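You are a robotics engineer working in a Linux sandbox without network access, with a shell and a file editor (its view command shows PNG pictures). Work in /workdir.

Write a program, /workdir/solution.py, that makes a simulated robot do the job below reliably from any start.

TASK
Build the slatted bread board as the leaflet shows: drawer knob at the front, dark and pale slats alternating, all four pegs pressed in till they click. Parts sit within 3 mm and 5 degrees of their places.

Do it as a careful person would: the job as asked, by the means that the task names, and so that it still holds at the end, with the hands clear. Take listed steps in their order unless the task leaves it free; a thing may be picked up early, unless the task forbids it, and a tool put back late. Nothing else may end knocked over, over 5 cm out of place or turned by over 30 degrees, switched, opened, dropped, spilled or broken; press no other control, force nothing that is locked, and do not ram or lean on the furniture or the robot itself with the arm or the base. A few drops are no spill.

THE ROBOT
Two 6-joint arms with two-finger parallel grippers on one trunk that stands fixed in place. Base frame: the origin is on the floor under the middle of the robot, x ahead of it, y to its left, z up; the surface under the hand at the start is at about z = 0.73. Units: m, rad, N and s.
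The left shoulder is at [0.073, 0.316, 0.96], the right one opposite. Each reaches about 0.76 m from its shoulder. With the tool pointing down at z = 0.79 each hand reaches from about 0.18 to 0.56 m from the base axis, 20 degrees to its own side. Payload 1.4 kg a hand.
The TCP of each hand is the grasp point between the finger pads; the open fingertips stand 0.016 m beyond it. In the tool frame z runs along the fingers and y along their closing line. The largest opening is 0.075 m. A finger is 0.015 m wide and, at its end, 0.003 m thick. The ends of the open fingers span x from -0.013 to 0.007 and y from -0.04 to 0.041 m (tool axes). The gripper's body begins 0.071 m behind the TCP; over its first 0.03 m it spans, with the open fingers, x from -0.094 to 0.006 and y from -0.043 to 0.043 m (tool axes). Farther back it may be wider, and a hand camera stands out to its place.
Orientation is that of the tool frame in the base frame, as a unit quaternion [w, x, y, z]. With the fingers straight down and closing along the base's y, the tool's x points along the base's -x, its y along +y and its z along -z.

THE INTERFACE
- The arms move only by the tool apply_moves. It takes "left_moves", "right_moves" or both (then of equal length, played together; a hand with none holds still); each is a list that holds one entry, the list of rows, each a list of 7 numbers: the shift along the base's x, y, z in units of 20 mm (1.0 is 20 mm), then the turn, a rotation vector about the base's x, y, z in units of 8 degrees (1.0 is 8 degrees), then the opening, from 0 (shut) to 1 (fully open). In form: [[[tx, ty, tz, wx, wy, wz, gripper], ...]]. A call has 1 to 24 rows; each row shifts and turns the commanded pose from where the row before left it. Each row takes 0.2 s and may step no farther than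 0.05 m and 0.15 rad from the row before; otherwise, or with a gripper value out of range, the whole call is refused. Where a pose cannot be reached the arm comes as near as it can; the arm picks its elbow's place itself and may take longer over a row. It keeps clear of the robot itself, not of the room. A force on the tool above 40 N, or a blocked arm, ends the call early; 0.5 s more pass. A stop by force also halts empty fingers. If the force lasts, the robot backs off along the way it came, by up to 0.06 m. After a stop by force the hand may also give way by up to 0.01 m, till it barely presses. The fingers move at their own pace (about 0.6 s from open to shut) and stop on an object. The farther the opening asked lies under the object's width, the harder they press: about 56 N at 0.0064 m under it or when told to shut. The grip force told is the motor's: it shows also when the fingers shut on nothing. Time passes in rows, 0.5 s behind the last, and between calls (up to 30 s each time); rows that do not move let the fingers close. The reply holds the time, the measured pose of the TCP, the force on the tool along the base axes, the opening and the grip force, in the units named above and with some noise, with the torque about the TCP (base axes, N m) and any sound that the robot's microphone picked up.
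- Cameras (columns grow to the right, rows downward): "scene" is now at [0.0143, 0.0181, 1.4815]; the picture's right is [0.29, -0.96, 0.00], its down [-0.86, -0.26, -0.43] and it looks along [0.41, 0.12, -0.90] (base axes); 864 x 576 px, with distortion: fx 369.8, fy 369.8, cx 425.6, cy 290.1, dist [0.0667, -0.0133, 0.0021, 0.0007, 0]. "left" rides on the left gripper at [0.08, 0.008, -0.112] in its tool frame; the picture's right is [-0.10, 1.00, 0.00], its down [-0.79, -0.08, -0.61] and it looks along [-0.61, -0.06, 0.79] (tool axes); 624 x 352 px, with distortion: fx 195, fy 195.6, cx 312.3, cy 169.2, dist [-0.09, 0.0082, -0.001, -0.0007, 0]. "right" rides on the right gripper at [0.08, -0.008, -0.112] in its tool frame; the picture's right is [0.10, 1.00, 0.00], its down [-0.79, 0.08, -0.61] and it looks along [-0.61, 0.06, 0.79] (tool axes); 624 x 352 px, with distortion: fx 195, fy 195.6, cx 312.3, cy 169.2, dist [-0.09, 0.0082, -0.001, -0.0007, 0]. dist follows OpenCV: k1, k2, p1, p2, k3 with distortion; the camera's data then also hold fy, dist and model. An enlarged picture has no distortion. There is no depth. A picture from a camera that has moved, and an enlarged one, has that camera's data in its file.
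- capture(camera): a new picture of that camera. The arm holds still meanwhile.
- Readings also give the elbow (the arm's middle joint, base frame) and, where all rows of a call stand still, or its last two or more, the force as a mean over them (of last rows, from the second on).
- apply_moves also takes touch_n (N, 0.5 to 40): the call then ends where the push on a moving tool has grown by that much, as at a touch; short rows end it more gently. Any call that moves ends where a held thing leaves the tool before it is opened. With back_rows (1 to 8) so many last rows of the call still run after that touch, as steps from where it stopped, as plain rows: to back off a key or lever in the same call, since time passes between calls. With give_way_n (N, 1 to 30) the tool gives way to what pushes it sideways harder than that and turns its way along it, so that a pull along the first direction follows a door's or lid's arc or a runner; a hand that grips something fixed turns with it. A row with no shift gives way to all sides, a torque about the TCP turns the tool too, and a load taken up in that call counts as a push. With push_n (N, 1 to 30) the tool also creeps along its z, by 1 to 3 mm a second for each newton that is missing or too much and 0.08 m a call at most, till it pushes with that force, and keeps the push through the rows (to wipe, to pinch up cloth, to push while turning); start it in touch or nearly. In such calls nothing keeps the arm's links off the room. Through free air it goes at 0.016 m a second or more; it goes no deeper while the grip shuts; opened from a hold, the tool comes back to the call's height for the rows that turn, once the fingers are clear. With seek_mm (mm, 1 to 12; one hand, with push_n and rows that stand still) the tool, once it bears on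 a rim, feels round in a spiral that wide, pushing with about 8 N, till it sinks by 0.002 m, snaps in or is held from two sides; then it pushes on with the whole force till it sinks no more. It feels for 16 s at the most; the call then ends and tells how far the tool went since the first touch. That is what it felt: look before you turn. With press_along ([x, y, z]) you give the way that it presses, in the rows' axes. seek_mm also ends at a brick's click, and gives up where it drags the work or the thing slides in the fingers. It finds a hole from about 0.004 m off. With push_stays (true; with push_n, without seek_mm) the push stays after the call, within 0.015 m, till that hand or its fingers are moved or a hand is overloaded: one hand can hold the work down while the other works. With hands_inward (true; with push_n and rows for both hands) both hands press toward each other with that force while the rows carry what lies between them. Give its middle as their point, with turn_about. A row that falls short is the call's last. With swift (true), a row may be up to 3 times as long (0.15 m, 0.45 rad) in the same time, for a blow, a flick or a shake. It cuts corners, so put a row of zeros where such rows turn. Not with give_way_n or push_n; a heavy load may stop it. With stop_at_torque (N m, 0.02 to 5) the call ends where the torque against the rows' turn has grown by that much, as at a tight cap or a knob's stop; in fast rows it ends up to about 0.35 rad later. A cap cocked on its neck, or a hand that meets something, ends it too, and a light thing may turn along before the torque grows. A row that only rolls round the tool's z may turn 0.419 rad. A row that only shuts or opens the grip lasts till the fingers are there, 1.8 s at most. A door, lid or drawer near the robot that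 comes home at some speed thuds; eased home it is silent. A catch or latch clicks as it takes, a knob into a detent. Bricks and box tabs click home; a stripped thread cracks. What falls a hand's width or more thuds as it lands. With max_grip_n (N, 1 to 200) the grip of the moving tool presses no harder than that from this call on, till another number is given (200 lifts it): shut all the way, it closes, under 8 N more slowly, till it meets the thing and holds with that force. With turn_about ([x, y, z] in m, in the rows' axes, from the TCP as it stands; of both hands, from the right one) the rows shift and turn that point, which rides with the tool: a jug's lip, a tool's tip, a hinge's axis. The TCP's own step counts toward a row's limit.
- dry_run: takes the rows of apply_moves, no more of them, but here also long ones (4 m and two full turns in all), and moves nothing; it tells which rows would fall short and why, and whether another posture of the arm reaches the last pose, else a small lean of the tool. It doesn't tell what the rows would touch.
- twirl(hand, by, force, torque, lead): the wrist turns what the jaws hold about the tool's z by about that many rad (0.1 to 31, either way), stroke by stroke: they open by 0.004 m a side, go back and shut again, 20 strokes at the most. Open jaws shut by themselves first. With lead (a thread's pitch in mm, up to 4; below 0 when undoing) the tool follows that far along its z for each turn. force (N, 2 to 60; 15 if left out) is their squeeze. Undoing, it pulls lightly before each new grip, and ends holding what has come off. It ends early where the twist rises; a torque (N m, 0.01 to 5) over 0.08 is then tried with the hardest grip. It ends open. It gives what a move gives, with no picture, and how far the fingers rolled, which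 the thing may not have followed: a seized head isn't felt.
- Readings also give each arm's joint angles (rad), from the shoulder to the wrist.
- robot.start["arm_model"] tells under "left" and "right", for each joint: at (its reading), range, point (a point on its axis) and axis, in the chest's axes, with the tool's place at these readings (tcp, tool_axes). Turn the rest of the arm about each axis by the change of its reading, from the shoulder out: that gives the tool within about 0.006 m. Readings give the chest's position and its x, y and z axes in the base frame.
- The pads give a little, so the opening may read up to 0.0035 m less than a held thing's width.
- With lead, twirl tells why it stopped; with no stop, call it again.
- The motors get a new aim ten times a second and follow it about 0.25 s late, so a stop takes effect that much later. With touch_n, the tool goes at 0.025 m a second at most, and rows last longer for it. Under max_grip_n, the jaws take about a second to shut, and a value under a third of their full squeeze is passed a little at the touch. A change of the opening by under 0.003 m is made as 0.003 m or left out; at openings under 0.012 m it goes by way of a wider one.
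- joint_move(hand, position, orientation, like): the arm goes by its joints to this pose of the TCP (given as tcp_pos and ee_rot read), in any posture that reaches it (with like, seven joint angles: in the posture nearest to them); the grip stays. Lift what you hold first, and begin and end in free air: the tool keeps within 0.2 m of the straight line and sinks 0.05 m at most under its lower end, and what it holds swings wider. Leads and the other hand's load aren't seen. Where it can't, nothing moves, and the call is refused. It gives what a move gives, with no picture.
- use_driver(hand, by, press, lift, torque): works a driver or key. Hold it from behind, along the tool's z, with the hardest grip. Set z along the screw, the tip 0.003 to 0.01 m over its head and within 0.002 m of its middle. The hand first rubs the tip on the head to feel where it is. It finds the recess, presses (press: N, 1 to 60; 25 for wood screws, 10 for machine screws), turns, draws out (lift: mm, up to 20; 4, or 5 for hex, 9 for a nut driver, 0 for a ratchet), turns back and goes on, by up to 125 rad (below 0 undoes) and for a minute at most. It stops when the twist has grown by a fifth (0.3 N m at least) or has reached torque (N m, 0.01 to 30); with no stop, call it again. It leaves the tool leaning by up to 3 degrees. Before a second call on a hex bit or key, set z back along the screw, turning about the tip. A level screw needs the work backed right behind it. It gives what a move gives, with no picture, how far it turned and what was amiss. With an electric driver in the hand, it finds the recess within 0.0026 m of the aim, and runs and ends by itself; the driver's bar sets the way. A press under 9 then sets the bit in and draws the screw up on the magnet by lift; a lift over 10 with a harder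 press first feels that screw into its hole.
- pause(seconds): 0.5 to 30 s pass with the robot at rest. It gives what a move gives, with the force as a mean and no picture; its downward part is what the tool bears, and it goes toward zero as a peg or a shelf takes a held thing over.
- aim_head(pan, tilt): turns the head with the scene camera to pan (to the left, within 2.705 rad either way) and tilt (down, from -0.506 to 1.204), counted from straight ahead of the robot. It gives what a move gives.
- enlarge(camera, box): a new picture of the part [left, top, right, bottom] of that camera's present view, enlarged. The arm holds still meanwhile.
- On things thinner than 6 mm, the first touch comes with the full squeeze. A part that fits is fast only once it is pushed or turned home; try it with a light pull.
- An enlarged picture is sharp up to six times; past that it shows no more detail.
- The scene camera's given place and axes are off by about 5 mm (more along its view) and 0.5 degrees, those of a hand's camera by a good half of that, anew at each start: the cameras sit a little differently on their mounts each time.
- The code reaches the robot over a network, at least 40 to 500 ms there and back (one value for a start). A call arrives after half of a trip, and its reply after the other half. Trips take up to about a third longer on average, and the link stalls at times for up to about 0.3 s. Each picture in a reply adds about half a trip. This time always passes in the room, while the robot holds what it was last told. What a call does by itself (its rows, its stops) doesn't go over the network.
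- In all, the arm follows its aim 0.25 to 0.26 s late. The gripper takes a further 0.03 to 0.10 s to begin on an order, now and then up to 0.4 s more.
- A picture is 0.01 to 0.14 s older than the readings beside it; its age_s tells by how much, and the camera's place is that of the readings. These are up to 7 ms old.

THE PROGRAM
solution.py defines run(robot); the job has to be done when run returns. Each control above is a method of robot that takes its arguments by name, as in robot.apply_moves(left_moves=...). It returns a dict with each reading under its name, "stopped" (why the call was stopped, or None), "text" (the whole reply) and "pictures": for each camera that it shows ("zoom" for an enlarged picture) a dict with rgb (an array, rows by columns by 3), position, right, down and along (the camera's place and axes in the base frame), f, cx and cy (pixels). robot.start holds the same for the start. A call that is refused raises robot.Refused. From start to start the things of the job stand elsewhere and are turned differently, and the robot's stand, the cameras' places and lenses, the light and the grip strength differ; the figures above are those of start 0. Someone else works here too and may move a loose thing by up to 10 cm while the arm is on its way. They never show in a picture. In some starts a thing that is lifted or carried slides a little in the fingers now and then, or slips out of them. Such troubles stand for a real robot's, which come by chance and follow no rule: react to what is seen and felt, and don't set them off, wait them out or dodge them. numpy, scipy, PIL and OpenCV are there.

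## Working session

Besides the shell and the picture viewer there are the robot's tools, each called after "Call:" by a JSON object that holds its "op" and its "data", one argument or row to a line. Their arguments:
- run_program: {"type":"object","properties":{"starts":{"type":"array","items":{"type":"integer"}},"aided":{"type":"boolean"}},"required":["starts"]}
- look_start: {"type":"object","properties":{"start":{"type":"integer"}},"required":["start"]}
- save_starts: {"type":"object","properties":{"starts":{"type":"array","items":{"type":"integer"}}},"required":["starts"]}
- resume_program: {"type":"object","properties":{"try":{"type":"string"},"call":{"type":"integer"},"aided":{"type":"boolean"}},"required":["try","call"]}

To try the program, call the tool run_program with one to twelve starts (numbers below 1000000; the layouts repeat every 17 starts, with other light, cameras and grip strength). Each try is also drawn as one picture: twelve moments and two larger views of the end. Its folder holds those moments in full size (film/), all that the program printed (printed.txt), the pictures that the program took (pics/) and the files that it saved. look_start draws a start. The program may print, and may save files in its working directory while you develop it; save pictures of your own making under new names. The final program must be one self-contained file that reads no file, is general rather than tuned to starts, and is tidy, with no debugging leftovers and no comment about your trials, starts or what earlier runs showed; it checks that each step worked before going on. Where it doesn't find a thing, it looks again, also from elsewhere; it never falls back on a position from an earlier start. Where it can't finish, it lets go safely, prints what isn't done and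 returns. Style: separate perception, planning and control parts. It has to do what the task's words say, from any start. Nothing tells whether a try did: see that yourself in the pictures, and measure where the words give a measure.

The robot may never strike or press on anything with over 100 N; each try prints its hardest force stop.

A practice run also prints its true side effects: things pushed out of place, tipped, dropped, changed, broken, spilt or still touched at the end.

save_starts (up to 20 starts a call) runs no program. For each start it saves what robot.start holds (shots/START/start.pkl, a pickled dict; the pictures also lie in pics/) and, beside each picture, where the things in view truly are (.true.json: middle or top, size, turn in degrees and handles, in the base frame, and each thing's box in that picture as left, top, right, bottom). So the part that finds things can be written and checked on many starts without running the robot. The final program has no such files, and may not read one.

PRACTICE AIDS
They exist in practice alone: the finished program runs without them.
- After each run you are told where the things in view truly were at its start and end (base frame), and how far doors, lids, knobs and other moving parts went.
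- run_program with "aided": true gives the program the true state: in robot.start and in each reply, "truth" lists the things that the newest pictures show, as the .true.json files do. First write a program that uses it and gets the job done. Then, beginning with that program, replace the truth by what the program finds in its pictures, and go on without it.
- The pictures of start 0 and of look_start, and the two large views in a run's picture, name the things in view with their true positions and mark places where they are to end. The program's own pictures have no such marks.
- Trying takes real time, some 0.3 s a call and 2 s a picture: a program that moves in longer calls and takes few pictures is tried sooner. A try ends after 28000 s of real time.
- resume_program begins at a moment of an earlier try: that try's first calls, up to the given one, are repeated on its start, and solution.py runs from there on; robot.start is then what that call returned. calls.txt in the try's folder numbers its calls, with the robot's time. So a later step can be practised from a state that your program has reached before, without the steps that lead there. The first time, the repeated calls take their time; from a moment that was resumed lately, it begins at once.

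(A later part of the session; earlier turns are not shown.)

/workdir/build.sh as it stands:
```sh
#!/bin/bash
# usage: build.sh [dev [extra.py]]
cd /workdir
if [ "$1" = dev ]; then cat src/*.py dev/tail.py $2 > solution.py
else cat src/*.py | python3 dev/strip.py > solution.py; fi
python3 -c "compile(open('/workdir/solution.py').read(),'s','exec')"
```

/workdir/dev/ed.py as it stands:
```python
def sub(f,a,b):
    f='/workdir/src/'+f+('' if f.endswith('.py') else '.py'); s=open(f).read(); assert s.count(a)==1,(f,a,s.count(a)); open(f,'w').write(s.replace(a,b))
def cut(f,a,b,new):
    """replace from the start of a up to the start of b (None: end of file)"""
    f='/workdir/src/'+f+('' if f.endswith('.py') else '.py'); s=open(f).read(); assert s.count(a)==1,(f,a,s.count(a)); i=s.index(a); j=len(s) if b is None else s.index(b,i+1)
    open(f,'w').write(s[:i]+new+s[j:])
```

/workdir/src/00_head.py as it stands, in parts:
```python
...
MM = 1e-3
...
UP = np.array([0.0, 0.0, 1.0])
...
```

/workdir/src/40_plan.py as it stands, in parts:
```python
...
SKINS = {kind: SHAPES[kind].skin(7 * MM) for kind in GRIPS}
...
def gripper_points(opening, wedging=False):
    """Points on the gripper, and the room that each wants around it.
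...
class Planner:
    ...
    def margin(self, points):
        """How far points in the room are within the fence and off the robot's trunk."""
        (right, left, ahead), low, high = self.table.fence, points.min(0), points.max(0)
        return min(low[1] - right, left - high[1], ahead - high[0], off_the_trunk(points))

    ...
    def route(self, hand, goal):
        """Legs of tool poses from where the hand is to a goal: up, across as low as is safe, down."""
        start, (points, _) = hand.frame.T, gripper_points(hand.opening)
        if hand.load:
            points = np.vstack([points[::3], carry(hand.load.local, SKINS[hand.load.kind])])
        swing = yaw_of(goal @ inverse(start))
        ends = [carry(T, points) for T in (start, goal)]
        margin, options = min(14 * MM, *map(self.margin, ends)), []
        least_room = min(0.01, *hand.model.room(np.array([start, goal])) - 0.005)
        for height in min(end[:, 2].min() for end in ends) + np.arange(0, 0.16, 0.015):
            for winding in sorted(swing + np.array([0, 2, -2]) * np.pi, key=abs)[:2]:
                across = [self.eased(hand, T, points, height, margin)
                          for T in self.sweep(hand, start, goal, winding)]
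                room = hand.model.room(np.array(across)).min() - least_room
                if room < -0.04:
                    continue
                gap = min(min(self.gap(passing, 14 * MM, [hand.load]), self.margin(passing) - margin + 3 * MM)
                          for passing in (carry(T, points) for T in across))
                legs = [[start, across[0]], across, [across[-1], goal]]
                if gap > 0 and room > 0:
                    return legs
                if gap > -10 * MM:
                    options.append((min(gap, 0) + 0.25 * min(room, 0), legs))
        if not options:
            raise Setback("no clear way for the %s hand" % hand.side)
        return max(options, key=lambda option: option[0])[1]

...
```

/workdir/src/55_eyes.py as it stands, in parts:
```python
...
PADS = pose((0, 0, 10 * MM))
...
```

```bash
cd /workdir; cat src/60_skills.py
```

```text
# ---------------------------------------------------------------------------
# Control: taking, fitting, sliding and pressing parts
# ---------------------------------------------------------------------------

PARKING = {"left": (0.45, -0.5, 1.45, 1.25, 0, 0), "right": (0, -0.5, 1.45, 1.25, 0, 0)}
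TOOL_DOWN = turn(y=np.pi)
# Where a hand looks at its fingertips and the base: to its own side of the base, the height and the heading
TRUING_POSES = ((0.05, 0.87, 0), (0.1, 0.85, -50), (0.0, 0.86, -20), (0.15, 0.87, 0))
DOWNWARD = np.r_[-UP, 0, 0, 0]
CARRIED = spread((0.4, 0.3, 0.8), (0.4, 0.9, 0.4))
PIVOTED = spread((1, 0.4, 0.6), (0.3, 2.5, 0.3))
PRESSES = (12, 17, 20, 20, 22, 22, 24, 24, 26, 26, 26, 26)  # N
# Where a peg feels for the rail's hole under the keeper, along the base's x and y
PECKS = np.array([(0.3, 0), (0.3, 0), (1.7, 0), (-1.1, 0), (0.3, 1.3), (0.3, -1.3), (0.3, 0), (3, 0), (-2.5, 0),
                  (1.5, 1.2), (-1, -1.2), (1.5, -1.2), (-1, 1.2), (4.5, 0), (-4, 0)]) * MM
LATCHED = (PEG_Z + 2.7) * MM  # a peg that is seen this deep is past its catch
POISE, PEG_PLAY = 4.5 * MM, 0.5 * MM
PEG_DRAG = 6  # N; more is felt only where a peg stands on a rim

# A gate is a rim that a part has to pass, with ways through it (best first) and the height under
# which the part is through (both heights in mm over its seat). Each stage of a way gives the place
# of the part's lowest corner (mm across, along and over the rim), how far the part is tipped toward
# that corner (degrees along and across) and how far it is swung about its middle. The corner
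# goes in first and slides up to the walls, which then guide the rest.
Gate = namedtuple("Gate", "rim ways through sides", defaults=[(1,)])
END_FIRST = [(0, -3, 2, 3, 0, 0), (0, -3, -6, 3, 0, 0), (0, 5, -6, 3, 0, 0), (0, 5, -7, 0, 0, 0),
             (0, 1.5, -11, 0, 0, 0)]
RIM_FIRST = [(-2.2, 0, 1.5, 0, 14, 0), (-2.2, 0, -3, 0, 14, 0), (3.5, 0, -3, 0, 14, 0),
             (3.5, 2, -3.5, 0, 12, 0), (3.5, -2, -4, 0, 9, 0), (2.5, 1.5, -4.5, 0, 5, 0),
             (1.5, -1, -5, 0, 2, 0), (0, 0, -7.5, 0, 0, 0)]


def corner_first(inset, roll):
    return [(-inset, -3, 1.5, 3, roll, 0), (-inset, -3, -4, 3, roll, 0), (2.5 - inset, 4.5, -4.5, 3, roll, 0),
            (0.5 - inset, 3, -4, -0.3, roll, 0), (3.5, 2.5, -4.3, -0.3, roll, 0), (3.5, 2.5, -4.5, 0, 18, 0),
            (3.5, 2.5, -5.2, 0, 14, 1.2), (3.5, 2.5, -6.2, 0, 11, -1.2), (3, 2, -7.5, 0, 7, 1.2),
            (3, 2, -8, 0, 3, -1.2), (1, 1, -9, 0, 0, 0), (0, 0, -13.5, 0, 0, 0)]


def front_first(roll):
    return [(8, -6, 3, 6, roll, 0), (8, -6, -8, 6, roll, 0), (8, 7, -8, 6, roll, 0),
            (8, 6, -9, 0, roll, 0), (8, 2, -21, 0, roll, 0), (4, 0, -20, 0, 0, 0)]


def straight(top, depth):
    return [(0, 0, top, 0, 0, 0), (0, 0, -depth, 0, 0, 0)]


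PEG_SET = 30
HOLD_OFF = 14 * MM
ONTO_DOWELS = Gate(DOWEL_HEIGHT, [straight(1.5, DOWEL_HEIGHT + 1.5)], 2.5)
INTO_NOTCHES = Gate(NOTCH_DEPTH, [corner_first(4.5, 28), corner_first(3, 20)], 2.3, (1, -1))
GATES = {
    "rail": [ONTO_DOWELS],
    "back": [Gate(RAIL_HEIGHT, [END_FIRST], RAIL_HEIGHT - 6.5), ONTO_DOWELS],
    "drawer": [Gate(RAIL_HEIGHT, [front_first(roll) for roll in (5, 2.5, 0)], RAIL_HEIGHT - 8, (-1,)),
               Gate(0, [straight(1.5, 2)], 4)],
    "dark": [INTO_NOTCHES],
    "pale": [INTO_NOTCHES],
    "keeper": [Gate(0, [straight(5, 0)], 7)],
}
THROUGH_KEEPER = Gate(KEEPER_TOP - PEG_SET, [RIM_FIRST], KEEPER_TOP - PEG_SET - 3.8)
INTO_HOLDER = Gate(HOLDER_HEIGHT - 12, [RIM_FIRST], HOLDER_HEIGHT - 12 - 3.8)

# One gate on a part's way, with the body that has the gate and the part's seat in that body's frame
Leg = namedtuple("Leg", "host seat gate")


def ends_of(part):
    """The middles of the two ends of a part's underside, or a peg's tip, in its own frame."""
    if part.kind == "peg":
        return np.zeros((1, 3))
    low, high = part.shape.bounds
    along = np.abs(GRIPS[part.kind].site[:3, 1]) * (high - low) / 2
    return (low + high) / 2 * (1, 1, 0) + np.array([-along, along])


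def miss_of(part, goal):
    """How far a part's ends are from their places at a goal, in the room's axes."""
    return carry(part.T, ends_of(part)) - carry(goal, ends_of(part))


def way_out(hand, rise):
    """Tool poses that back off upward. An upright peg is stirred, or friction may lift the keeper with it."""
    part, start = hand.load, hand.model.true(hand.reading)
    if not (part and part.kind == "peg" and part.T[2, 2] > 0.9):
        return [shifted(hand.aim, UP * rise)]
    stirring = [shifted(start, np.array([4.5 * np.cos(a), 4.5 * np.sin(a), a + 1]) * MM) for a in range(12)]
    return [start, *stirring, shifted(start, UP * rise)]


class Skills:
    def __init__(self, hands, table, eyes, planner):
        self.hands, self.table, self.eyes, self.planner = hands, table, eyes, planner
        self.attempt = None

    def travel(self, hand, goal):
        hand.follow(self.planner.route(hand, goal))

    def park(self, hand):
        if not hand.parked:
            self.travel(hand, hand.model.true(hand.model.kinematics.forward(np.array(PARKING[hand.side]))))
            hand.parked = True

    def engage(self, hand):
        """Clears the other arm away, and trues this one up if that is still to do."""
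        for other in self.hands:
            if other is not hand:
                self.park(other)
        if hand.calibrated:
            return
        side = 1 if hand.side == "left" else -1
        x, y, _ = self.table.base.centre
        hand.opening = FULL_OPENING
        for shift, z, yaw in TRUING_POSES:
            goal = flat_pose(min(x - 0.07, 0.42), y + side * shift, z, side * yaw * DEG) @ TOOL_DOWN
            inward = unit((hand.model.kinematics.foot - goal[:3, 3]) * (1, 1, 0))
            goals = [shifted(goal, inward * way) for way in np.arange(0, 0.2, 0.01)]
            self.travel(hand, max(goals, key=lambda T: min(hand.model.room(T), 0.1)))
            self.eyes.look(hand)
            if hand.calibrated:
                return
            self.eyes.find_fingers(hand)
        if not hand.calibrated:
            raise Setback("the %s camera doesn't show its fingertips" % hand.side)

    def withdraw(self, hand):
        """From wherever a step was broken off: puts back what the hand holds, and parks it."""
        if hand.parked:
            return
        hand.relax()
        if not hand.load and hand.opening == 0 and hand.width > 3 * MM:
            hand.set_opening(min(hand.width + 6 * MM, FULL_OPENING))
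        if hand.frame.T[2, 3] < TABLE_Z + 0.12:
            hand.play(paced([hand.aim, *way_out(hand, 35 * MM)], 6 * MM if hand.load else 12 * MM))
        if hand.load:
            self.put_down(hand, self.planner.rest_for(hand))
        self.park(hand)

    def release(self, hand):
        """The last resort: lowers the load onto whatever is under it, and lets go."""
        part = hand.load
        if not part:
            return
        others = [b for b in self.table.obstacles() if b is not part]
        points = carry(part.T, SKINS[part.kind])
        drop = (points[:, 2] - heights(others, points[:, :2])).min()
        hand.trace([shifted(hand.aim, UP * -max(drop, 0))])
        self.let_go(hand, None)

    def search(self, kind):
        """Looks over the table from above the mats and the board, till one more part of a kind is found."""
        table, known = self.table, len(self.table.of_kind(kind))
        places = [body.centre for body in table.of_kind("mat", "base")]
        for (x, y, _), heading in itertools.product(places, (70, -70)):
            T = flat_pose(min(x, 0.45), y, 0.9, heading * DEG) @ TOOL_DOWN
            hand = max(self.hands, key=lambda h: h.model.room(T))
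            if hand.model.room(T) > 0 and len(table.of_kind(kind)) == known:
                self.engage(hand)
                self.travel(hand, T)
                self.eyes.search(hand)

    # -- taking -------------------------------------------------------------

    def grip(self, move):
        """Looks at a part from above it, goes down round it and shuts the fingers."""
        hand, part, planner, eyes = move.hand, move.part, self.planner, self.eyes
        self.engage(hand)
        T = planner.rolled(part, move.grasp, move.roll)
        self.attempt = hand, T
        hand.opening = planner.opening_for(part, T, move.width) or move.width + LETTING_GO
        self.travel(hand, shifted(T, UP * HOVER))
        low = part.corners[:, 2].max() + 5 * MM - carry(T, (0, 0, TIP))[2]
        subject = part.chain()[-1]
        level = subject.trusted and (subject.kind == "peg" or np.abs(subject.T[2, :3]).max() > 0.9999)
        for height, shift in ((low, 3 if subject.trusted else 4), (0, 1)):
            view = eyes.look(hand)
            doubt = leeway(subject, shift, 0.6 * shift) if level else spread(shift, 0.6 * shift)
            if not eyes.find_part(hand, view, subject, doubt, () if level else eyes.tiles):
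                part.misses += 1
                raise Setback("the %s isn't where it was" % part.kind)
            if height:
                eyes.mind_neighbours(hand, view)
            T = planner.rolled(part, move.grasp, move.roll)
            hand.go(shifted(T, UP * height), 12 * MM)
        hand.settle(T, PADS[None, :3, 3], 1.2 * MM, 2)
        hand.set_opening(0.0)
        note("shut", hand.width / MM, offset(T, hand.frame.T) / spread(1, 1))
        if not -3.5 * MM < hand.width - move.width < 2.5 * MM:
            part.misses += 1
            raise Setback("the fingers missed the %s" % part.kind)
        part.misses, part.trusted = 0, True

    def take(self, move):
        hand, part = move.hand, move.part
        self.grip(move)
        part.ride_on(hand.frame)
        part.local = self.squared(part, move.grasp)
        hand.load, hand.load_width = part, move.width
        start = hand.aim
        free = shifted(start, UP * (32 if part.kind == "peg" else 10) * MM)
        hand.follow([[start, free], [free, shifted(start, UP * HOVER)]], 14 * MM)
        along, pivot = (1, 2) if part.kind == "drawer" else (2, 1.2)
        doubt = spread((along, 0.6, 1.2), (1 + abs(move.roll) / 3, pivot, 0.6))
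        self.eyes.find_load(hand, [self.eyes.look(hand)], doubt)

    @staticmethod
    def squared(part, grasp):
        """A part's pose in the hand once the pads have squared it up."""
        change = offset(PADS, part.local @ grasp @ PADS)
        if part.kind == "peg":
            change[3:] = 0
        return PADS @ nudge(change * (1, 0, 1, 0, 1, 0)) @ inverse(PADS) @ inverse(grasp)

    # -- putting ------------------------------------------------------------

    def bring(self, hand, T, tolerance, tries):
        """Holds the load at a pose in free air."""
        part = hand.load
        hand.settle(T @ inverse(part.local), carry(part.local, ends_of(part)), tolerance, tries)

    def lead(self, hand, poses, step=3 * MM):
        hand.trace([T @ inverse(hand.load.local) for T in poses], step)

    def let_go(self, hand, parent):
        part = hand.load
        part.ride_on(parent)
        hand.load = None
        hand.set_opening(hand.load_width + LETTING_GO)
        rise = max(part.corners[:, 2].max() + 8 * MM - carry(hand.frame.T, (0, 0, TIP))[2], 15 * MM)
        hand.go(shifted(hand.aim, UP * rise), 10 * MM)
        return part

    def put_down(self, hand, rest):
        part = hand.load
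        self.attempt = hand, rest @ inverse(part.local)
        if part.kind == "peg" and rest[2, 2] > 0.9:
            return self.put_in_holder(hand, rest)
        above = shifted(rest, UP * 22 * MM)
        self.travel(hand, above @ inverse(part.local))
        self.eyes.find_load(hand, [self.eyes.look(hand)], CARRIED)
        self.bring(hand, above, 1.5 * MM, 2)
        down = shifted(rest, UP * -2 * MM) @ inverse(part.local)
        hand.play(paced([hand.aim, down], 5 * MM, ease=False), touch_n=10)
        self.let_go(hand, None).put(rest)

    def put_in_holder(self, hand, rest):
        holder = self.table.nearest("holder", rest[:3, 3])
        self.insert(hand, [Leg(holder, pose(UP * 12 * MM, inverse(holder.T) @ rest), INTO_HOLDER)])
        self.let_go(hand, None).put(rest)

    def put_in(self, hand, seat):
        """Fits the load to the board and lets go of it."""
        part, base = hand.load, self.table.base
        self.attempt = hand, base.T @ seat @ inverse(part.local)
        if part.kind == "peg":
            self.set_peg(hand, seat)
        else:
            self.insert(hand, [Leg(base, seat, gate) for gate in GATES[part.kind]])
        self.let_go(hand, base)
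        part.local = seat.copy()
        if part.kind == "peg":
            self.eyes.find_depth(part, [self.eyes.look(hand, without=[part])], hand.bodies)

    def set_peg(self, hand, seat):
        """Leads a peg through the keeper, which lies loose and slides with it, into the rail."""
        keeper = self.table.nearest("keeper", (self.table.base.T @ seat)[:3, 3])
        over_hole = inverse(keeper.local) @ seat
        over_hole[:2, 3] = 0, np.sign(over_hole[1, 3]) * HOLE_Y * MM
        leg = Leg(keeper, over_hole, THROUGH_KEEPER)
        keeper.trusted = False
        try:
            self.insert(hand, [leg], lambda: self.peck(hand, leg, seat))
        finally:
            keeper.trusted = True
        far_hole = carry(keeper.local, -over_hole[:3, 3] * (1, 1, 0))
        along = (seat[:3, 3] - far_hole) * np.sign(over_hole[1, 3])
        keeper.local = flat_pose(*seat[:2, 3], RAIL_TOP * MM, np.arctan2(-along[0], along[1])) @ pose(
            -over_hole[:3, 3] * (1, 1, 0))

    def peck(self, hand, leg, seat):
        """With a peg in the keeper's hole: draws that over the rail's, and dips till the peg sinks.

        The keeper shows where the peg is better than the peg does, since its height is known.
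        """
        peg, keeper, goal = hand.load, leg.host, self.table.base.T @ seat
        axes, rail_top = self.table.base.T[:2, :2], (RAIL_TOP - PEG_SET) * MM
        pinned = any(abs(b.local[0, 3] - seat[0, 3]) < 10 * MM for b in self.table.board() if b.kind == "peg")
        aim, play = pose((*peg.T[:2, 3], goal[2, 3] + rail_top + POISE), goal), np.zeros(2)
        for number, aside in enumerate(PECKS):
            self.bring(hand, aim, MM, 2)
            for again in (False, True):
                views = self.sight(hand, keeper, True)
                if (number and not again) or self.off_hole(peg, leg) > 5.5 * MM:
                    self.gauge(hand, views)
                if self.off_hole(peg, leg) > 7 * MM:
                    return False
                self.eyes.refit(hand, views[1:], keeper)
                hole, before = (keeper.local @ leg.seat - seat)[:2, 3], peg.T[:2, 3]
                miss = aside - hole - play
                step = axes @ (miss - pinned * np.clip(miss, -MM, MM) * (0, 0.7))
                note("peck", aside / MM, "hole", hole / MM, "gap", (keeper.T @ leg.seat - peg.T)[:2, 3] / MM, "play", play / MM)
                if np.linalg.norm(step) < 0.7 * MM and angle_between(peg.T[:3, 2], UP) < 2 * DEG:
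                    break
                aim[:2, 3] = before + step
                self.bring(hand, aim, 0.5 * MM, 3)
                play = play + (peg.T[:2, 3] - before) @ axes
                play *= PEG_PLAY / max(np.linalg.norm(play), PEG_PLAY)
            if self.dip(hand) and self.is_below(hand, goal, rail_top - 2 * MM):
                self.lead(hand, [pose((*peg.T[:2, 3], goal[2, 3] - MM), goal)])
                return True
            level = goal[2, 3] + rail_top
            aim[2, 3] = np.clip(peg.T[2, 3], level - 2.5 * MM, level + 2.5 * MM) + POISE
        return False

    @staticmethod
    def off_hole(peg, leg):
        """How far from the keeper's hole a peg's tip seems to be; it shows that the peg has swung."""
        return np.linalg.norm((leg.host.T @ leg.seat - peg.T)[:2, 3])

    def dip(self, hand):
        """Lowers a peg in short steps while it follows; harder pushes would swing it in the fingers."""
        tips = []
        for step in (4, 2.5, 2.5, 2.5):
            hand.trace([shifted(hand.aim, UP * -step * MM)], 2.5 * MM)
            tips.append(hand.load.T[:3, 3])
            moved = tips[-1] - tips[0]
            lag, skid = moved[2] + 2.2 * MM * (len(tips) - 1), np.linalg.norm(moved[:2])
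            note("dip", (hand.load.T[:3, 3] - self.table.base.T[:3, 3]) @ self.table.base.T[:3, :3] / MM, lag / MM, hand.reply[hand.side + "_wrist_force"])
            if lag + max(skid - 0.6 * MM, 0) / 2 > 1.6 * MM or hand.upthrust > 2 * PEG_DRAG:
                return False
        return True

    def insert(self, hand, legs, finish=lambda: True):
        """Brings the load through its gates to its seat, with a fresh start if it bears on a rim."""
        part, first = hand.load, legs[0]
        for attempt in range(4):
            ways = [self.way_in(hand, leg, attempt if leg is first else 0) for leg in legs]
            self.line_up(hand, first, ways[0], attempt > 0)
            if all(self.pass_gate(hand, *pair, attempt) for pair in zip(legs, ways)) and finish():
                return
            height = miss_of(part, first.host.T @ first.seat)[:, 2].min()
            hand.trace(way_out(hand, (first.gate.rim + 17) * MM - height), 6 * MM)
        raise Setback("the %s didn't go in" % part.kind)

    def way_in(self, hand, leg, attempt):
        """The load's poses at the stages of a gate, in the seat's frame.

        The end at the hand's camera goes first. Later attempts take another corner and a wider sweep.
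        """
        part, grasp, goal = hand.load, inverse(hand.load.local), leg.host.T @ leg.seat
        ways = np.array(leg.gate.ways, float) * np.r_[np.full(2, 1.4 if attempt > 1 else 1), 1, 1, 1, 1]
        if part.kind == "peg":
            heading = np.arctan2(-grasp[0, 1], grasp[1, 1])
            corners = [(turn(z=heading + k * np.pi / 2), np.array([4 * MM, 0, 0]), 1, 1) for k in (0, 2, 1, 3)]
        else:
            axes = pose(R=GRIPS[part.kind].site)
            half = np.abs(carry(inverse(axes), part.shape.corners)).max(0)
            end = np.sign(carry(inverse(part.T @ axes), hand.camera.T[:3, 3])[1])
            corners = [(axes, half * (side, end, 0), side, end) for side in leg.gate.sides]
        options = []
        for k, rank in itertools.product(range(len(corners)), range(len(ways))):
            axes, corner, side, end = corners[k]
            way = np.array([axes @ pose(corner + np.array([side * across, end * along, leg.gate.rim + up]) * MM)
                            @ turn(x=-end * pitch * DEG) @ turn(y=side * roll * DEG) @ pose(-corner)
                            @ turn(z=swing * DEG) @ inverse(axes)
                            for across, along, up, pitch, roll, swing in ways[rank]])
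            tools = goal @ np.array([shifted(way[0], UP * HOLD_OFF), *way]) @ grasp
            room = hand.model.room(tools).min()
            fits = room > 0 and self.planner.clear(tools[len(tools) // 3], hand.load_width, [part])
            outward, _, upward = tools[0, :3, 2]
            merit = (min(room, 0.15) - 0.06 * (k > 1) - 0.1 * rank - 0.03 * upward
                     - 0.04 * outward * (len(leg.gate.sides) > 1))
            options.append((fits and room > 0.05, fits, merit, way))
        options.sort(key=lambda option: option[:3], reverse=True)
        return options[attempt % max(sum(option[0] for option in options), 1)][-1]

    def line_up(self, hand, leg, way, again):
        """Holds the load over its first gate and measures both from there."""
        part = hand.load
        T = shifted(leg.host.T @ leg.seat @ way[0], UP * HOLD_OFF)
        if np.linalg.norm(offset(part.T, T)[:3]) < 40 * MM and miss_of(part, T)[:, 2].min() > -5 * MM and (
                np.linalg.norm(offset(part.T, T)[3:]) < 35 * DEG):
            hand.go(T @ inverse(part.local), 15 * MM)
        else:
            self.travel(hand, T @ inverse(part.local))
        self.gauge(hand, self.sight(hand, leg.host, False), 6 * MM * (again and part.kind != "peg"))

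    def sight(self, hand, host, close):
        """Measures what the load is to go into; gives the hand's picture and, if it is of use, the scene's."""
        part, base, eyes, box = hand.load, self.table.base, self.eyes, WIDE_VIEW
        if close:
            ends = carry(part.T, ends_of(part))
            near = ends[np.linalg.norm(ends - hand.camera.T[:3, 3], axis=1).argmin()]
            if part.kind == "drawer":
                near = near + part.T[:3, :3] @ (0, -0.08, 0)
            around = np.array(list(itertools.product((-0.02, 0.02), (-0.02, 0.02), (-0.015, 0.015))))
            box = eyes.close_box(hand, np.vstack([near + around, hand.frame.T[:3, 3]]))
        view, found = eyes.look(hand, box), True
        if host is base or (base in host.chain() and not close):
            found = eyes.find_part(hand, view, base, leeway(base, 0.7, 0.15) if close else leeway(base, 2, 0.5))
        from_above = eyes.second_view(hand)
        if not (found or from_above):
            raise Setback("the base isn't where it was")
        if host is not base and not any(eyes.find_part(hand, view, host, leeway(host, *doubt))
                                        for doubt in ((2, 0.5), (6, 2.5))):
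            raise Setback("the %s isn't where it was" % host.kind)
        return [view] + from_above

    def gauge(self, hand, views, slid=0.0):
        """Measures the load, which may have slid along itself."""
        kind = hand.load.kind
        doubt = CARRIED * (2 if kind in ("peg", "drawer") else 1) + (slid, 0, 0, 0, 0, 0)
        if not self.eyes.find_load(hand, views, doubt):
            raise Setback("the %s has shifted in the fingers" % kind)

    def pass_gate(self, hand, leg, way, attempt):
        """Leads the load through a gate; at a plain one it also feels about for the opening."""
        part, (host, seat, gate) = hand.load, leg
        self.bring(hand, shifted(host.T @ seat @ way[0], UP * 2.5 * MM), 1.2 * MM, 2)
        self.gauge(hand, self.sight(hand, host, True))
        way = host.T @ seat @ way
        self.bring(hand, way[0], 0.6 * MM, 3)
        note("aimed", miss_of(part, way[0]) / MM)
        self.lead(hand, way[1:], 2.5 * MM)
        if part.kind == "peg" and hand.upthrust > PEG_DRAG + 2 * attempt:
            note("blocked", hand.upthrust)
            return False
        through = (gate.through + 0.3 * attempt) * MM
        if self.is_below(hand, host.T @ seat, through):
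            return True
        if len(way) > 2 or not gate.rim:
            return False
        touching = shifted(way[0], UP * -4.5 * MM)
        middle = carry(touching, ends_of(part)).mean(0)
        self.lead(hand, [pose(middle + radius * np.array([np.cos(a), np.sin(a), 0]))
                         @ turn(z=radius / 0.15 * np.sin(2.5 * a)) @ pose(-middle) @ touching
                         for a, radius in zip(np.arange(36) * np.pi / 3, np.linspace(1.5, 4.5, 36) * MM)]
                  + [touching, way[-1]], 5 * MM)
        return self.is_below(hand, host.T @ seat, through)

    def is_below(self, hand, goal, height):
        """Whether the load is seen to have sunk to some height over a goal.

        The soft arm's readings hide much of a blockage, and a bar pivots between the pads:
        so it is judged by a picture, and near the grip.
        """
        part = hand.load
        note("felt", miss_of(part, goal) / MM)
        view, held, points = self.eyes.look(hand, bent=True), part.local, np.zeros((1, 3))
        if part.kind in ("drawer", *SLATS):
            self.eyes.find_load(hand, [view], PIVOTED)
            if miss_of(part, goal)[:, 2].max() > height + 3 * MM:
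                note("pivoted", miss_of(part, goal) / MM)
                return False
            part.local = held
        if part.kind != "peg":
            along, gripped = GRIPS[part.kind].site[:3, 1], (inverse(part.local) @ PADS)[:3, 3]
            points = np.array([gripped - 0.04 * along, gripped + 0.04 * along, points[0]])
        miss = carry(part.T, points) - carry(goal, points)
        note("gate", height / MM, miss / MM)
        return miss[:, 2].max() < height and np.linalg.norm(miss[:, :2], axis=1).max() < 8 * MM

    # -- sliding and pressing -------------------------------------------------

    def slide(self, move, body, goal, tolerance):
        """Grips a part and slides the body that it belongs to over what it rests on.

        The soft arm is led by the pull that the step before took, but never leans on the body.
        """
        hand, kinematics, pads = move.hand, move.hand.model.kinematics, PADS[:3, 3]
        self.grip(move)
        level, hold = body.T[2, 3], inverse(body.T) @ hand.frame.T
        gripped, way = carry(hold, pads) * (1, 1, 0), offset(body.T, goal)
        for _ in range(int(np.linalg.norm(way[:2]) / (12 * MM) + abs(way[5]) / (5 * DEG)) + 14):
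            pull = kinematics.wrench(hand.frame.T, hand.aim, pads)
            note("slid", way / spread(1, 1), pull[:3], pull[3:] * 10, hand.reply[hand.side + "_wrist_force"])
            if np.linalg.norm(way[:2]) + 0.1 * abs(way[5]) < tolerance:
                break
            if np.abs(offset(hand.frame.T, hand.aim)[3:]).max() > 22 * DEG:
                raise Setback("the %s doesn't slide" % body.kind)
            pull[2] = -1.5
            share = 1 / max(np.linalg.norm(way[:2]) / (12 * MM) + abs(way[5]) / (5 * DEG), 1)
            hand.trace([kinematics.aim_for(between(body.T, goal, share) @ hold, pull, pads)], 6 * MM)
            x, y, _ = carry(hand.frame.T, pads)
            body.put(flat_pose(x, y, level, yaw_of(hand.frame.T @ inverse(hold))) @ pose(-gripped))
            way = offset(body.T, goal)
        hand.trace([shifted(body.T @ hold, UP * -MM)])
        hand.set_opening(move.width + 2 * LETTING_GO)
        hand.go(shifted(hand.aim, UP * HOVER), 15 * MM)

    def press(self, peg):
        """Presses a peg's head with the shut fingertips till it clicks; tells if it did.

        A peg that leans jams, so the fingertips are watched and steered to stay over its hole.
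        No sound is told with a picture, so the depth also counts as a sign of the click.
        """
        base, eyes = self.table.base, self.eyes
        peg.local[2, 3] = PEG_SET * MM
        hand, T = self.planner.press_for(peg)
        self.attempt, hold = (hand, T), inverse(peg.T) @ T
        self.engage(hand)
        hand.opening = 0.0
        self.travel(hand, shifted(T, UP * 25 * MM))
        for height in (11 * MM, 6 * MM):
            eyes.find_part(hand, eyes.look(hand, without=[peg]), base, leeway(base, 2, 0.5))
            hand.settle(shifted(peg.T @ hold, UP * height), FINGERTIP[None], 0.8 * MM, 3)
        T, aside, depth = peg.T @ hold, np.zeros(2), PEG_SET * MM
        head = carry(T, FINGERTIP)
        note("press", hand.side, hand.model.kinematics.joints(T))
        hand.play([hand.aim] * 12, push_n=4, press_along=[0, 0, -1])
        for force in PRESSES:
            felt = carry(hand.frame.T, FINGERTIP) - head
            eyes.look(hand, without=[peg], bent=True)
            seen = carry(hand.frame.T, FINGERTIP) - head
            note("pressing", force, "felt", felt / MM, "seen", seen / MM, "aside", aside / MM, hand.reply[hand.side + "_wrist_force"])
            if np.linalg.norm(seen[:2]) > 8 * MM:
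                break
            aside, depth = np.clip(aside - 1.5 * seen[:2], -12 * MM, 12 * MM), PEG_SET * MM + seen[2]
            touching = shifted(T, (*aside, felt[2]))
            hand.trace([hand.model.kinematics.aim_for(touching, force * DOWNWARD, FINGERTIP)], 4 * MM)
            if hand.heard_click():
                depth = PEG_Z * MM
                break
        hand.relax()
        hand.go(shifted(hand.aim, UP * 25 * MM), 10 * MM)
        peg.local[2, 3] = depth
        if depth < LATCHED:
            return True
        hand.mishaps.append(T)
        return False
```

```bash
cd /workdir/dev; cat > _e.py <<'EOF'
from ed import *
sub('40_plan', '''        """Legs of tool poses from where the hand is to a goal: up, across as low as is safe, down."""
        start, (points, _) = hand.frame.T, gripper_points(hand.opening)
        if hand.load:
            points = np.vstack([points[::3], carry(hand.load.local, SKINS[hand.load.kind])])
''', '''        """Legs of tool poses from where the hand is to a goal: up, across as low as is safe, down.

        A load may swing between the pads on its way, so its far end gets more room where the arm has it.
        """
        start, (points, _), droop = hand.frame.T, gripper_points(hand.opening), 0.0
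        if hand.load:
            own, load = points[::3], carry(hand.load.local, SKINS[hand.load.kind])
            points = np.vstack([own, load])
            droop = np.r_[np.zeros(len(own)), 5 * MM + 0.17 * np.linalg.norm(load - PADS[:3, 3], axis=1)]
''')
sub('40_plan', '''                gap = min(min(self.gap(passing, 14 * MM, [hand.load]), self.margin(passing) - margin + 3 * MM)
                          for passing in (carry(T, points) for T in across))
                legs = [[start, across[0]], across, [across[-1], goal]]
                if gap > 0 and room > 0:
                    return legs
                if gap > -10 * MM:
                    options.append((min(gap, 0) + 0.25 * min(room, 0), legs))
''', '''                passing = [carry(T, points) for T in across]
                gap = min(min(self.gap(p, 14 * MM, [hand.load]), self.margin(p) - margin + 3 * MM) for p in passing)
                if gap < -10 * MM:
                    continue
                drooped = min(self.gap(p - np.outer(droop, UP), 14 * MM, [hand.load]) for p in passing)
                legs = [[start, across[0]], across, [across[-1], goal]]
                if min(gap, drooped, room) > 0:
                    return legs
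                options.append((min(gap, 0) + 0.25 * min(room, 0) + 0.05 * min(drooped, 0), legs))
''')
EOF
python3 _e.py; cd ..; ./build.sh dev; awk 'length>112' src/40_plan.py; cat dev/snaplib.py; cat dev/tmp/a.txt | tail -3; pgrep -af snap.py; ls -la snaps | tail -5
```

```text
                gap = min(min(self.gap(p, 14 * MM, [hand.load]), self.margin(p) - margin + 3 * MM) for p in passing)
from lib import *
import lib,copy,functools
Shape.__deepcopy__=lambda s,memo:s
class Old:
    def __new__(cls,*a): o=object.__new__(cls); o.t=a; return o
class U(pickle.Unpickler):
    def find_class(s,m,n):
        if m=='lib': return lib.__dict__.get(n,Old)
        return super().find_class(m,n)
def lit(v):
    if isinstance(v,(list,tuple)): return [lit(x) for x in v]
    if isinstance(v,View) and v.image is None: v.image=cv2.GaussianBlur(v.rgb.astype(np.float32),(0,0),0.7)
    return v
class Snap: pass
def snaps(run,tag=None,calls=None):
    for k,name,d in U(open(f'/workdir/snaps/{run}.pkl','rb')).load():
        if (tag and name not in tag.split()) or (calls and k not in calls): continue
        s=Snap(); s.__dict__.update(d); s.k,s.tag,s.run=k,name,run
        for v in [s.view,*s.args,*s.tiles]: lit(v)
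        for b in s.table.bodies:
            if b.kind in SHAPES: b.shape=SHAPES[b.kind]
        s.eyes=Eyes(None,s.hands,s.table); s.eyes.tiles,s.eyes.scene=s.tiles,s.scene
        s.planner=Planner(s.hands,s.table); s.skills=Skills(s.hands,s.table,s.eyes,s.planner)
        yield s
def snap(run,tag,k): return next(snaps(run,tag,[k]))
def say(*w): print('  ',*[np.round(x,2) if isinstance(x,(float,np.ndarray,tuple)) else x for x in w])
def label(im,t): cv2.putText(im,t,(5,18),0,0.5,(0,0,0),3); cv2.putText(im,t,(5,18),0,0.5,(0,255,255),1); return im
R10=['010_start%d'%s for s in (1,3,6,7,8,9,11,14,15,16)]
R11=['011_start%d'%s for s in (17,18,19,21,22,23,25,29,30,31,33)]
NAME={v:k for k,v in KIND.items()}
@functools.lru_cache(2)
def truths(run):
    f=f'/workdir/snaps/{run}.truth'
    if not os.path.exists(f):
        S,L=pickle.load(open(f'/workdir/runs/{run}/log.pkl','rb'))
        pickle.dump([r.get('truth',[]) for r in [S]+[x[2] for x in L]],open(f,'wb'))
    return pickle.load(open(f,'rb'))
def true_base(run,k):
    T=truths(run)
    for j in sorted(range(len(T)),key=lambda j:(j>k)*1000+abs(j-k)):
        for t in T[j]:
            if 'base' in t['name']: return t
def true_centre(s,part):
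    """true centre of the like thing nearest to part, in the model's room frame (anchored on the base)"""
    B=true_base(s.run,s.k); b=s.table.base.T
    yaw=yaw_of(b); dy=(B['yaw']*DEG-yaw+np.pi/2)%np.pi-np.pi/2
    dy=0 if abs(dy)<1.2*DEG else dy
    M=flat_pose(*b[:2,3],TABLE_Z,-dy)@inverse(flat_pose(*B['centre'][:2],TABLE_Z,0))
    c=[(carry(M,t['centre']),t) for t in truths(s.run)[s.k] if t['name']==NAME[part.kind]]
    return min(c,key=lambda x:np.linalg.norm(x[0]-part.centre),default=(None,None))
def error(s,part):
    c,t=true_centre(s,part)
    if c is None: return None
    R=part.T[:3,:3] if part.kind!='peg' else np.eye(3)
    return np.r_[(part.centre-c)@R/MM,np.degrees(np.arccos(np.clip(part.T[2,2],-1,1)))-t['tilt']]
4652 timeout 500 python3 snap.py 021_start166
-rw-r--r--  1 agent agent         5 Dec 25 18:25 pk_013_start63.pkl
-rw-r--r--  1 agent agent  29728076 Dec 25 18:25 pk_013_start64.pkl
-rw-r--r--  1 agent agent  30397324 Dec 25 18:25 pk_013_start65.pkl
-rw-r--r--  1 agent agent  30586640 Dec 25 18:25 pk_013_start66.pkl
-rw-r--r--  1 agent agent  96172481 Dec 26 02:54 tips.pklcat: dev/tmp/a.txt: No such file or directory
```

```bash
cd /workdir/dev; cat snap.py; cat mock.py | head -120; grep -n "PADS *=" ../src/*.py
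```

```text
# snapshots of the whole job just before chosen methods of a logged run (replayed with the run's own code)
import os,sys,pickle,copy,types
os.environ.setdefault('OMP_NUM_THREADS','1'); os.environ.setdefault('OPENBLAS_NUM_THREADS','1')
run=sys.argv[1]
src=open(f'/workdir/runs/{run}/solution.py').read()
body,tail=src.split('# ======================= development only')
lib=types.ModuleType('lib'); sys.modules['lib']=lib
exec(compile(body,'run','exec'),lib.__dict__)
for line in tail.split('\n'):
    if line.startswith(('PATIENCE','del STEPS')): exec(line,lib.__dict__)
class Stop(BaseException): pass
class Replay:
    Refused=KeyError
    def __init__(s): s.start,s.L=pickle.load(open(f'/workdir/runs/{run}/log.pkl','rb')); s.k=0
    def __getattr__(s,name):
        if name.startswith('__'): raise AttributeError(name)
        def call(**kw):
            if s.k>=min(len(s.L),int(os.environ.get("MAXK",9999))): raise Stop()
            n,_,r=s.L[s.k]; s.k+=1
            if n!=name: print('diverged at',s.k,n,name); raise Stop()
            return r
        return call
    def __deepcopy__(s,memo): return None
lib.Shape.__deepcopy__=lambda s,memo:s
def view_copy(s,memo):
    v=lib.View.__new__(lib.View); v.__dict__.update(s.__dict__); v.frame=copy.deepcopy(s.frame,memo); v.image=None; return v
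lib.View.__deepcopy__=view_copy
def hand_copy(s,memo):
    v=lib.Hand.__new__(lib.Hand); memo[id(s)]=v
    for k,x in s.__dict__.items(): v.__dict__[k]=x if k=='lens' else None if k in('robot','reply') else copy.deepcopy(x,memo)
    return v
lib.Hand.__deepcopy__=hand_copy
r=Replay(); job=lib.Job(r); out=[]
def hook(cls,name):
    f=getattr(cls,name)
    def g(self,*a,**k):
        e=job.eyes
        out.append((r.k,name,copy.deepcopy(dict(table=job.table,hands=job.hands,tiles=e.tiles,scene=e.scene,done=job.done,checked=job.checked,args=a,kw=k,view=getattr(job,'last',None)))))
        return f(self,*a,**k)
    setattr(cls,name,g)
pic=lib.Hand.picture
def picture(s,*a,**k): job.last=pic(s,*a,**k); return job.last
lib.Hand.picture=picture
for cls,names in ((lib.Eyes,'find_part find_load find_depth survey follow_board mind_neighbours'),(lib.Planner,'goal_for move_for route'),(lib.Skills,'way_in pass_gate is_below grip let_go')):
    for n in names.split():
        if hasattr(cls,n): hook(cls,n)
try:
    if not job.work(): job.give_up()
except Stop: pass
pickle.dump(out,open(f'/workdir/snaps/{run}.pkl','wb')); print(run,len(out),r.k,len(r.L))
# Kinematic dry run of the job's logic: perfect arms, no pictures.
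from t16 import *
import lib,random
class Fake:
    Refused=KeyError
    def __init__(s,job,fail): s.job=job; s.t=0; s.calls=0; s.worst=[]; s.fail=fail
    def apply_moves(s,**kw):
        s.calls+=1
        for h in s.job.hands:
            rows=kw.get(h.side+'_moves')
            if not rows: continue
            T=h.reading.copy(); room=9; gap=9
            for r in rows[0]:
                assert np.linalg.norm(r[:3])*0.02<=0.05 and np.linalg.norm(r[3:6])*8*DEG<=0.15 and 0<=r[6]<=1,r
                T=pose(T[:3,3]+np.array(r[:3])*0.02,rotation(np.array(r[3:6])*8*DEG)@T[:3,:3]); s.t+=0.2
                room=min(room,float(h.model.room(h.model.true(T))))
                if h.opening>0 or h.load: gap=min(gap,s.job.planner.gap(carry(h.model.true(T),gripper_points(h.load_width if h.load else h.opening)[0]),0,[h.load]))
            s.t+=0.8
            if room<-0.015 or gap<-1*MM: print('    ! room %.3f gap %.1f'%(room,gap/MM),[f.name for f in traceback.extract_stack()[-8:-1]])
            w=h.opening if h.opening>0 else s.job.width
            v=rotvec(T); a=np.linalg.norm(v)
            return {h.side+'_tcp_pos':T[:3,3],h.side+'_ee_rot':np.r_[np.cos(a/2),unit(v)*np.sin(a/2)],h.side+'_width':w,h.side+'_elbow':[0.1,0,1.2],'stopped':None,'text':'','heard':'snap',h.side+'_wrist_force':[0,0,0]}
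import traceback
def mock(run,fail=0.0,verbose=True):
    job=load_map(run); rb=Fake(job,fail); job.width=0; job.robot=rb
    for h in job.hands:
        h.robot=rb; h.calibrated=True; h.command=h.reading
    e=job.eyes
    def look(*a,**k): rb.t+=0.7
    e.look=look; e.find_part=lambda *a:True; e.mind_neighbours=e.survey=e.search=lambda *a:None; e.find_load=lambda *a:True; e.second_view=lambda h:[]; job.table.bound()
    e.refit=lambda *a:None; e.find_depth=lambda *a:0.9; e.view_table=lambda **k:True; e.stray_of=e.support_for=lambda p:0.9
    g=job.skills.grip
    def grip(m): job.width=m.width; g(m)
    job.skills.grip=grip
    ib=job.skills.is_below
    job.skills.is_below=lambda *a: ib(*a) and random.random()>=fail
    lib.note=lambda *w: print(' ',round(rb.t),*[round(x,1) if isinstance(x,float) else x for x in w]) if w[0] in ('SETBACK','SLIDE') or (verbose and w[0] in ('MOVE','DRAG')) else None
    t=time.time(); ok=job.work(); print(run,ok,'sim',round(rb.t),'calls',rb.calls,'cpu',round(time.time()-t))
    if not ok: job.give_up()
if __name__=='__main__':
    for r in sys.argv[2:]: mock(r,float(sys.argv[1]),len(sys.argv)==3)
../src/55_eyes.py:8:PADS = pose((0, 0, 10 * MM))
```

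```bash
cd /workdir/dev; cat > _e.py <<'EOF'
from ed import *
sub('40_plan', '''                passing = [carry(T, points) for T in across]
                gap = min(min(self.gap(p, 14 * MM, [hand.load]), self.margin(p) - margin + 3 * MM) for p in passing)
                if gap < -10 * MM:
                    continue
                drooped = min(self.gap(p - np.outer(droop, UP), 14 * MM, [hand.load]) for p in passing)
                legs = [[start, across[0]], across, [across[-1], goal]]
''', '''                passing = np.array([carry(T, points) for T in across])
                gap = min(min(self.gap(p, 14 * MM, [hand.load]), self.margin(p) - margin + 3 * MM)
                          for p in passing)
                if gap < -10 * MM:
                    continue
                drooped = min(self.gap(p, 14 * MM, [hand.load]) for p in passing - droop) if hand.load else gap
                legs = [[start, across[0]], across, [across[-1], goal]]
''')
sub('40_plan', '''            droop = np.r_[np.zeros(len(own)), 5 * MM + 0.17 * np.linalg.norm(load - PADS[:3, 3], axis=1)]
''','''            reach = np.linalg.norm(load - PADS[:3, 3], axis=1)
            droop = np.outer(np.r_[np.zeros(len(own)), 5 * MM + 0.17 * reach], UP)
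''')
EOF
python3 _e.py; cd ..; ./build.sh dev; awk 'length>112' src/40_plan.py; ls -la snaps | grep -v truth | tail -50; pgrep -af snap.py; head -20 dev/lib.py
```

```text
-rw-r--r--  1 agent agent 104253743 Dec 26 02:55 019_start160.pkl
-rw-r--r--  1 agent agent  31426494 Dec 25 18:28 fb_012_start34.pkl
-rw-r--r--  1 agent agent  79394548 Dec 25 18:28 fb_012_start35.pkl
-rw-r--r--  1 agent agent  38960144 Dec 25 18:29 fb_012_start36.pkl
-rw-r--r--  1 agent agent  19492131 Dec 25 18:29 fb_012_start37.pkl
-rw-r--r--  1 agent agent  89939420 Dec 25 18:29 fb_012_start38.pkl
-rw-r--r--  1 agent agent  47958025 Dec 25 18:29 fb_012_start39.pkl
-rw-r--r--  1 agent agent  21000379 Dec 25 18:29 fb_012_start41.pkl
-rw-r--r--  1 agent agent  37453361 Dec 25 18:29 fb_012_start43.pkl
-rw-r--r--  1 agent agent  50970212 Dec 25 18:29 fb_012_start44.pkl
-rw-r--r--  1 agent agent  15013069 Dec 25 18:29 fb_012_start45.pkl
-rw-r--r--  1 agent agent  44940983 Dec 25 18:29 fb_012_start47.pkl
-rw-r--r--  1 agent agent  20999593 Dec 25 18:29 fb_012_start50.pkl
-rw-r--r--  1 agent agent  20920920 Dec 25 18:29 fb_013_start51.pkl
-rw-r--r--  1 agent agent  25481221 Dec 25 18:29 fb_013_start52.pkl
-rw-r--r--  1 agent agent  20921112 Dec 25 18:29 fb_013_start54.pkl
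-rw-r--r--  1 agent agent  47921077 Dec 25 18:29 fb_013_start55.pkl
-rw-r--r--  1 agent agent  15013213 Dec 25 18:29 fb_013_start56.pkl
-rw-r--r--  1 agent agent  21000344 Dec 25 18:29 fb_013_start57.pkl
-rw-r--r--  1 agent agent  17986718 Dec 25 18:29 fb_013_start59.pkl
-rw-r--r--  1 agent agent  21000344 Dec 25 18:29 fb_013_start60.pkl
-rw-r--r--  1 agent agent  43438167 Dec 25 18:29 fb_013_start63.pkl
-rw-r--r--  1 agent agent  26987332 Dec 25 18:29 fb_013_start64.pkl
-rw-r--r--  1 agent agent  26987636 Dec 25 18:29 fb_013_start65.pkl
-rw-r--r--  1 agent agent  38960563 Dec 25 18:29 fb_013_start66.pkl
-rw-r--r--  1 agent agent         5 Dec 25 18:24 pk_012_start34.pkl
-rw-r--r--  1 agent agent  29842745 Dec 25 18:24 pk_012_start35.pkl
-rw-r--r--  1 agent agent  29169944 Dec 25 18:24 pk_012_start36.pkl
-rw-r--r--  1 agent agent  32885414 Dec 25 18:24 pk_012_start37.pkl
-rw-r--r--  1 agent agent  30030767 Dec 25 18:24 pk_012_start38.pkl
-rw-r--r--  1 agent agent  29151734 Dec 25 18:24 pk_012_start39.pkl
-rw-r--r--  1 agent agent  30496132 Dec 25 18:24 pk_012_start41.pkl
-rw-r--r--  1 agent agent  34219498 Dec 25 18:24 pk_012_start43.pkl
-rw-r--r--  1 agent agent  29173908 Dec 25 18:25 pk_012_start44.pkl
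-rw-r--r--  1 agent agent  32688510 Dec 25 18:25 pk_012_start45.pkl
-rw-r--r--  1 agent agent         5 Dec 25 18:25 pk_012_start47.pkl
-rw-r--r--  1 agent agent  37905190 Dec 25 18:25 pk_012_start50.pkl
-rw-r--r--  1 agent agent         5 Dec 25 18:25 pk_013_start51.pkl
-rw-r--r--  1 agent agent  32586184 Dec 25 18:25 pk_013_start52.pkl
-rw-r--r--  1 agent agent         5 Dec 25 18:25 pk_013_start54.pkl
-rw-r--r--  1 agent agent  16777525 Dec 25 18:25 pk_013_start55.pkl
-rw-r--r--  1 agent agent  31235692 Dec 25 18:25 pk_013_start56.pkl
-rw-r--r--  1 agent agent  31910759 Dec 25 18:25 pk_013_start57.pkl
-rw-r--r--  1 agent agent  21820357 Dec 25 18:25 pk_013_start59.pkl
-rw-r--r--  1 agent agent  36956099 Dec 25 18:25 pk_013_start60.pkl
-rw-r--r--  1 agent agent         5 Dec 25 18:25 pk_013_start63.pkl
-rw-r--r--  1 agent agent  29728076 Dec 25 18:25 pk_013_start64.pkl
-rw-r--r--  1 agent agent  30397324 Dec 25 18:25 pk_013_start65.pkl
-rw-r--r--  1 agent agent  30586640 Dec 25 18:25 pk_013_start66.pkl
-rw-r--r--  1 agent agent  96172481 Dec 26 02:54 tips.pkl
4652 timeout 500 python3 snap.py 021_start166
import glob,os,pickle,json,time,sys
os.environ.setdefault('OMP_NUM_THREADS','1'); os.environ.setdefault('OPENBLAS_NUM_THREADS','1')
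for _f in sorted(glob.glob('/workdir/src/*.py')): exec(compile(open(_f).read(),_f,'exec'))
np.set_printoptions(precision=2,suppress=True,linewidth=170)
def draw(fit,k=0,sc=2):
    e=fit.edges[k]; im=cv2.resize(e.view.rgb[:,:,::-1],None,fx=sc,fy=sc,interpolation=cv2.INTER_CUBIC)
    d,w=e.peaks(); mv=e.linearise([])[0]
    ok=((np.abs(d-mv[:,None])<2.2*e.noise[:,None])&(w>0.3)).any(1)
    for uv,o in zip(e.uv+mv[:,None]*e.normal,ok):
        cv2.circle(im,tuple(np.round(((uv+0.5)*sc-0.5)*8).astype(int)),10,(0,255,0) if o else (255,0,255),-1,cv2.LINE_AA,3)
    return im
def grid(ims,nc):
    h=max(i.shape[0] for i in ims); w=max(i.shape[1] for i in ims)
    ims=[np.pad(i,((0,h-i.shape[0]),(0,w-i.shape[1]),(0,0))) for i in ims]
    while len(ims)%nc: ims.append(np.zeros_like(ims[0]))
    return np.vstack([np.hstack(ims[i:i+nc]) for i in range(0,len(ims),nc)])
KIND={'bread board base':'base','notched rail':'rail','back rail':'back','crumb drawer':'drawer','dark slat':'dark','pale slat':'pale','keeper strip':'keeper','locking peg':'peg'}
def truth_bodies(truth):
    out=[]
    for t in truth:
```

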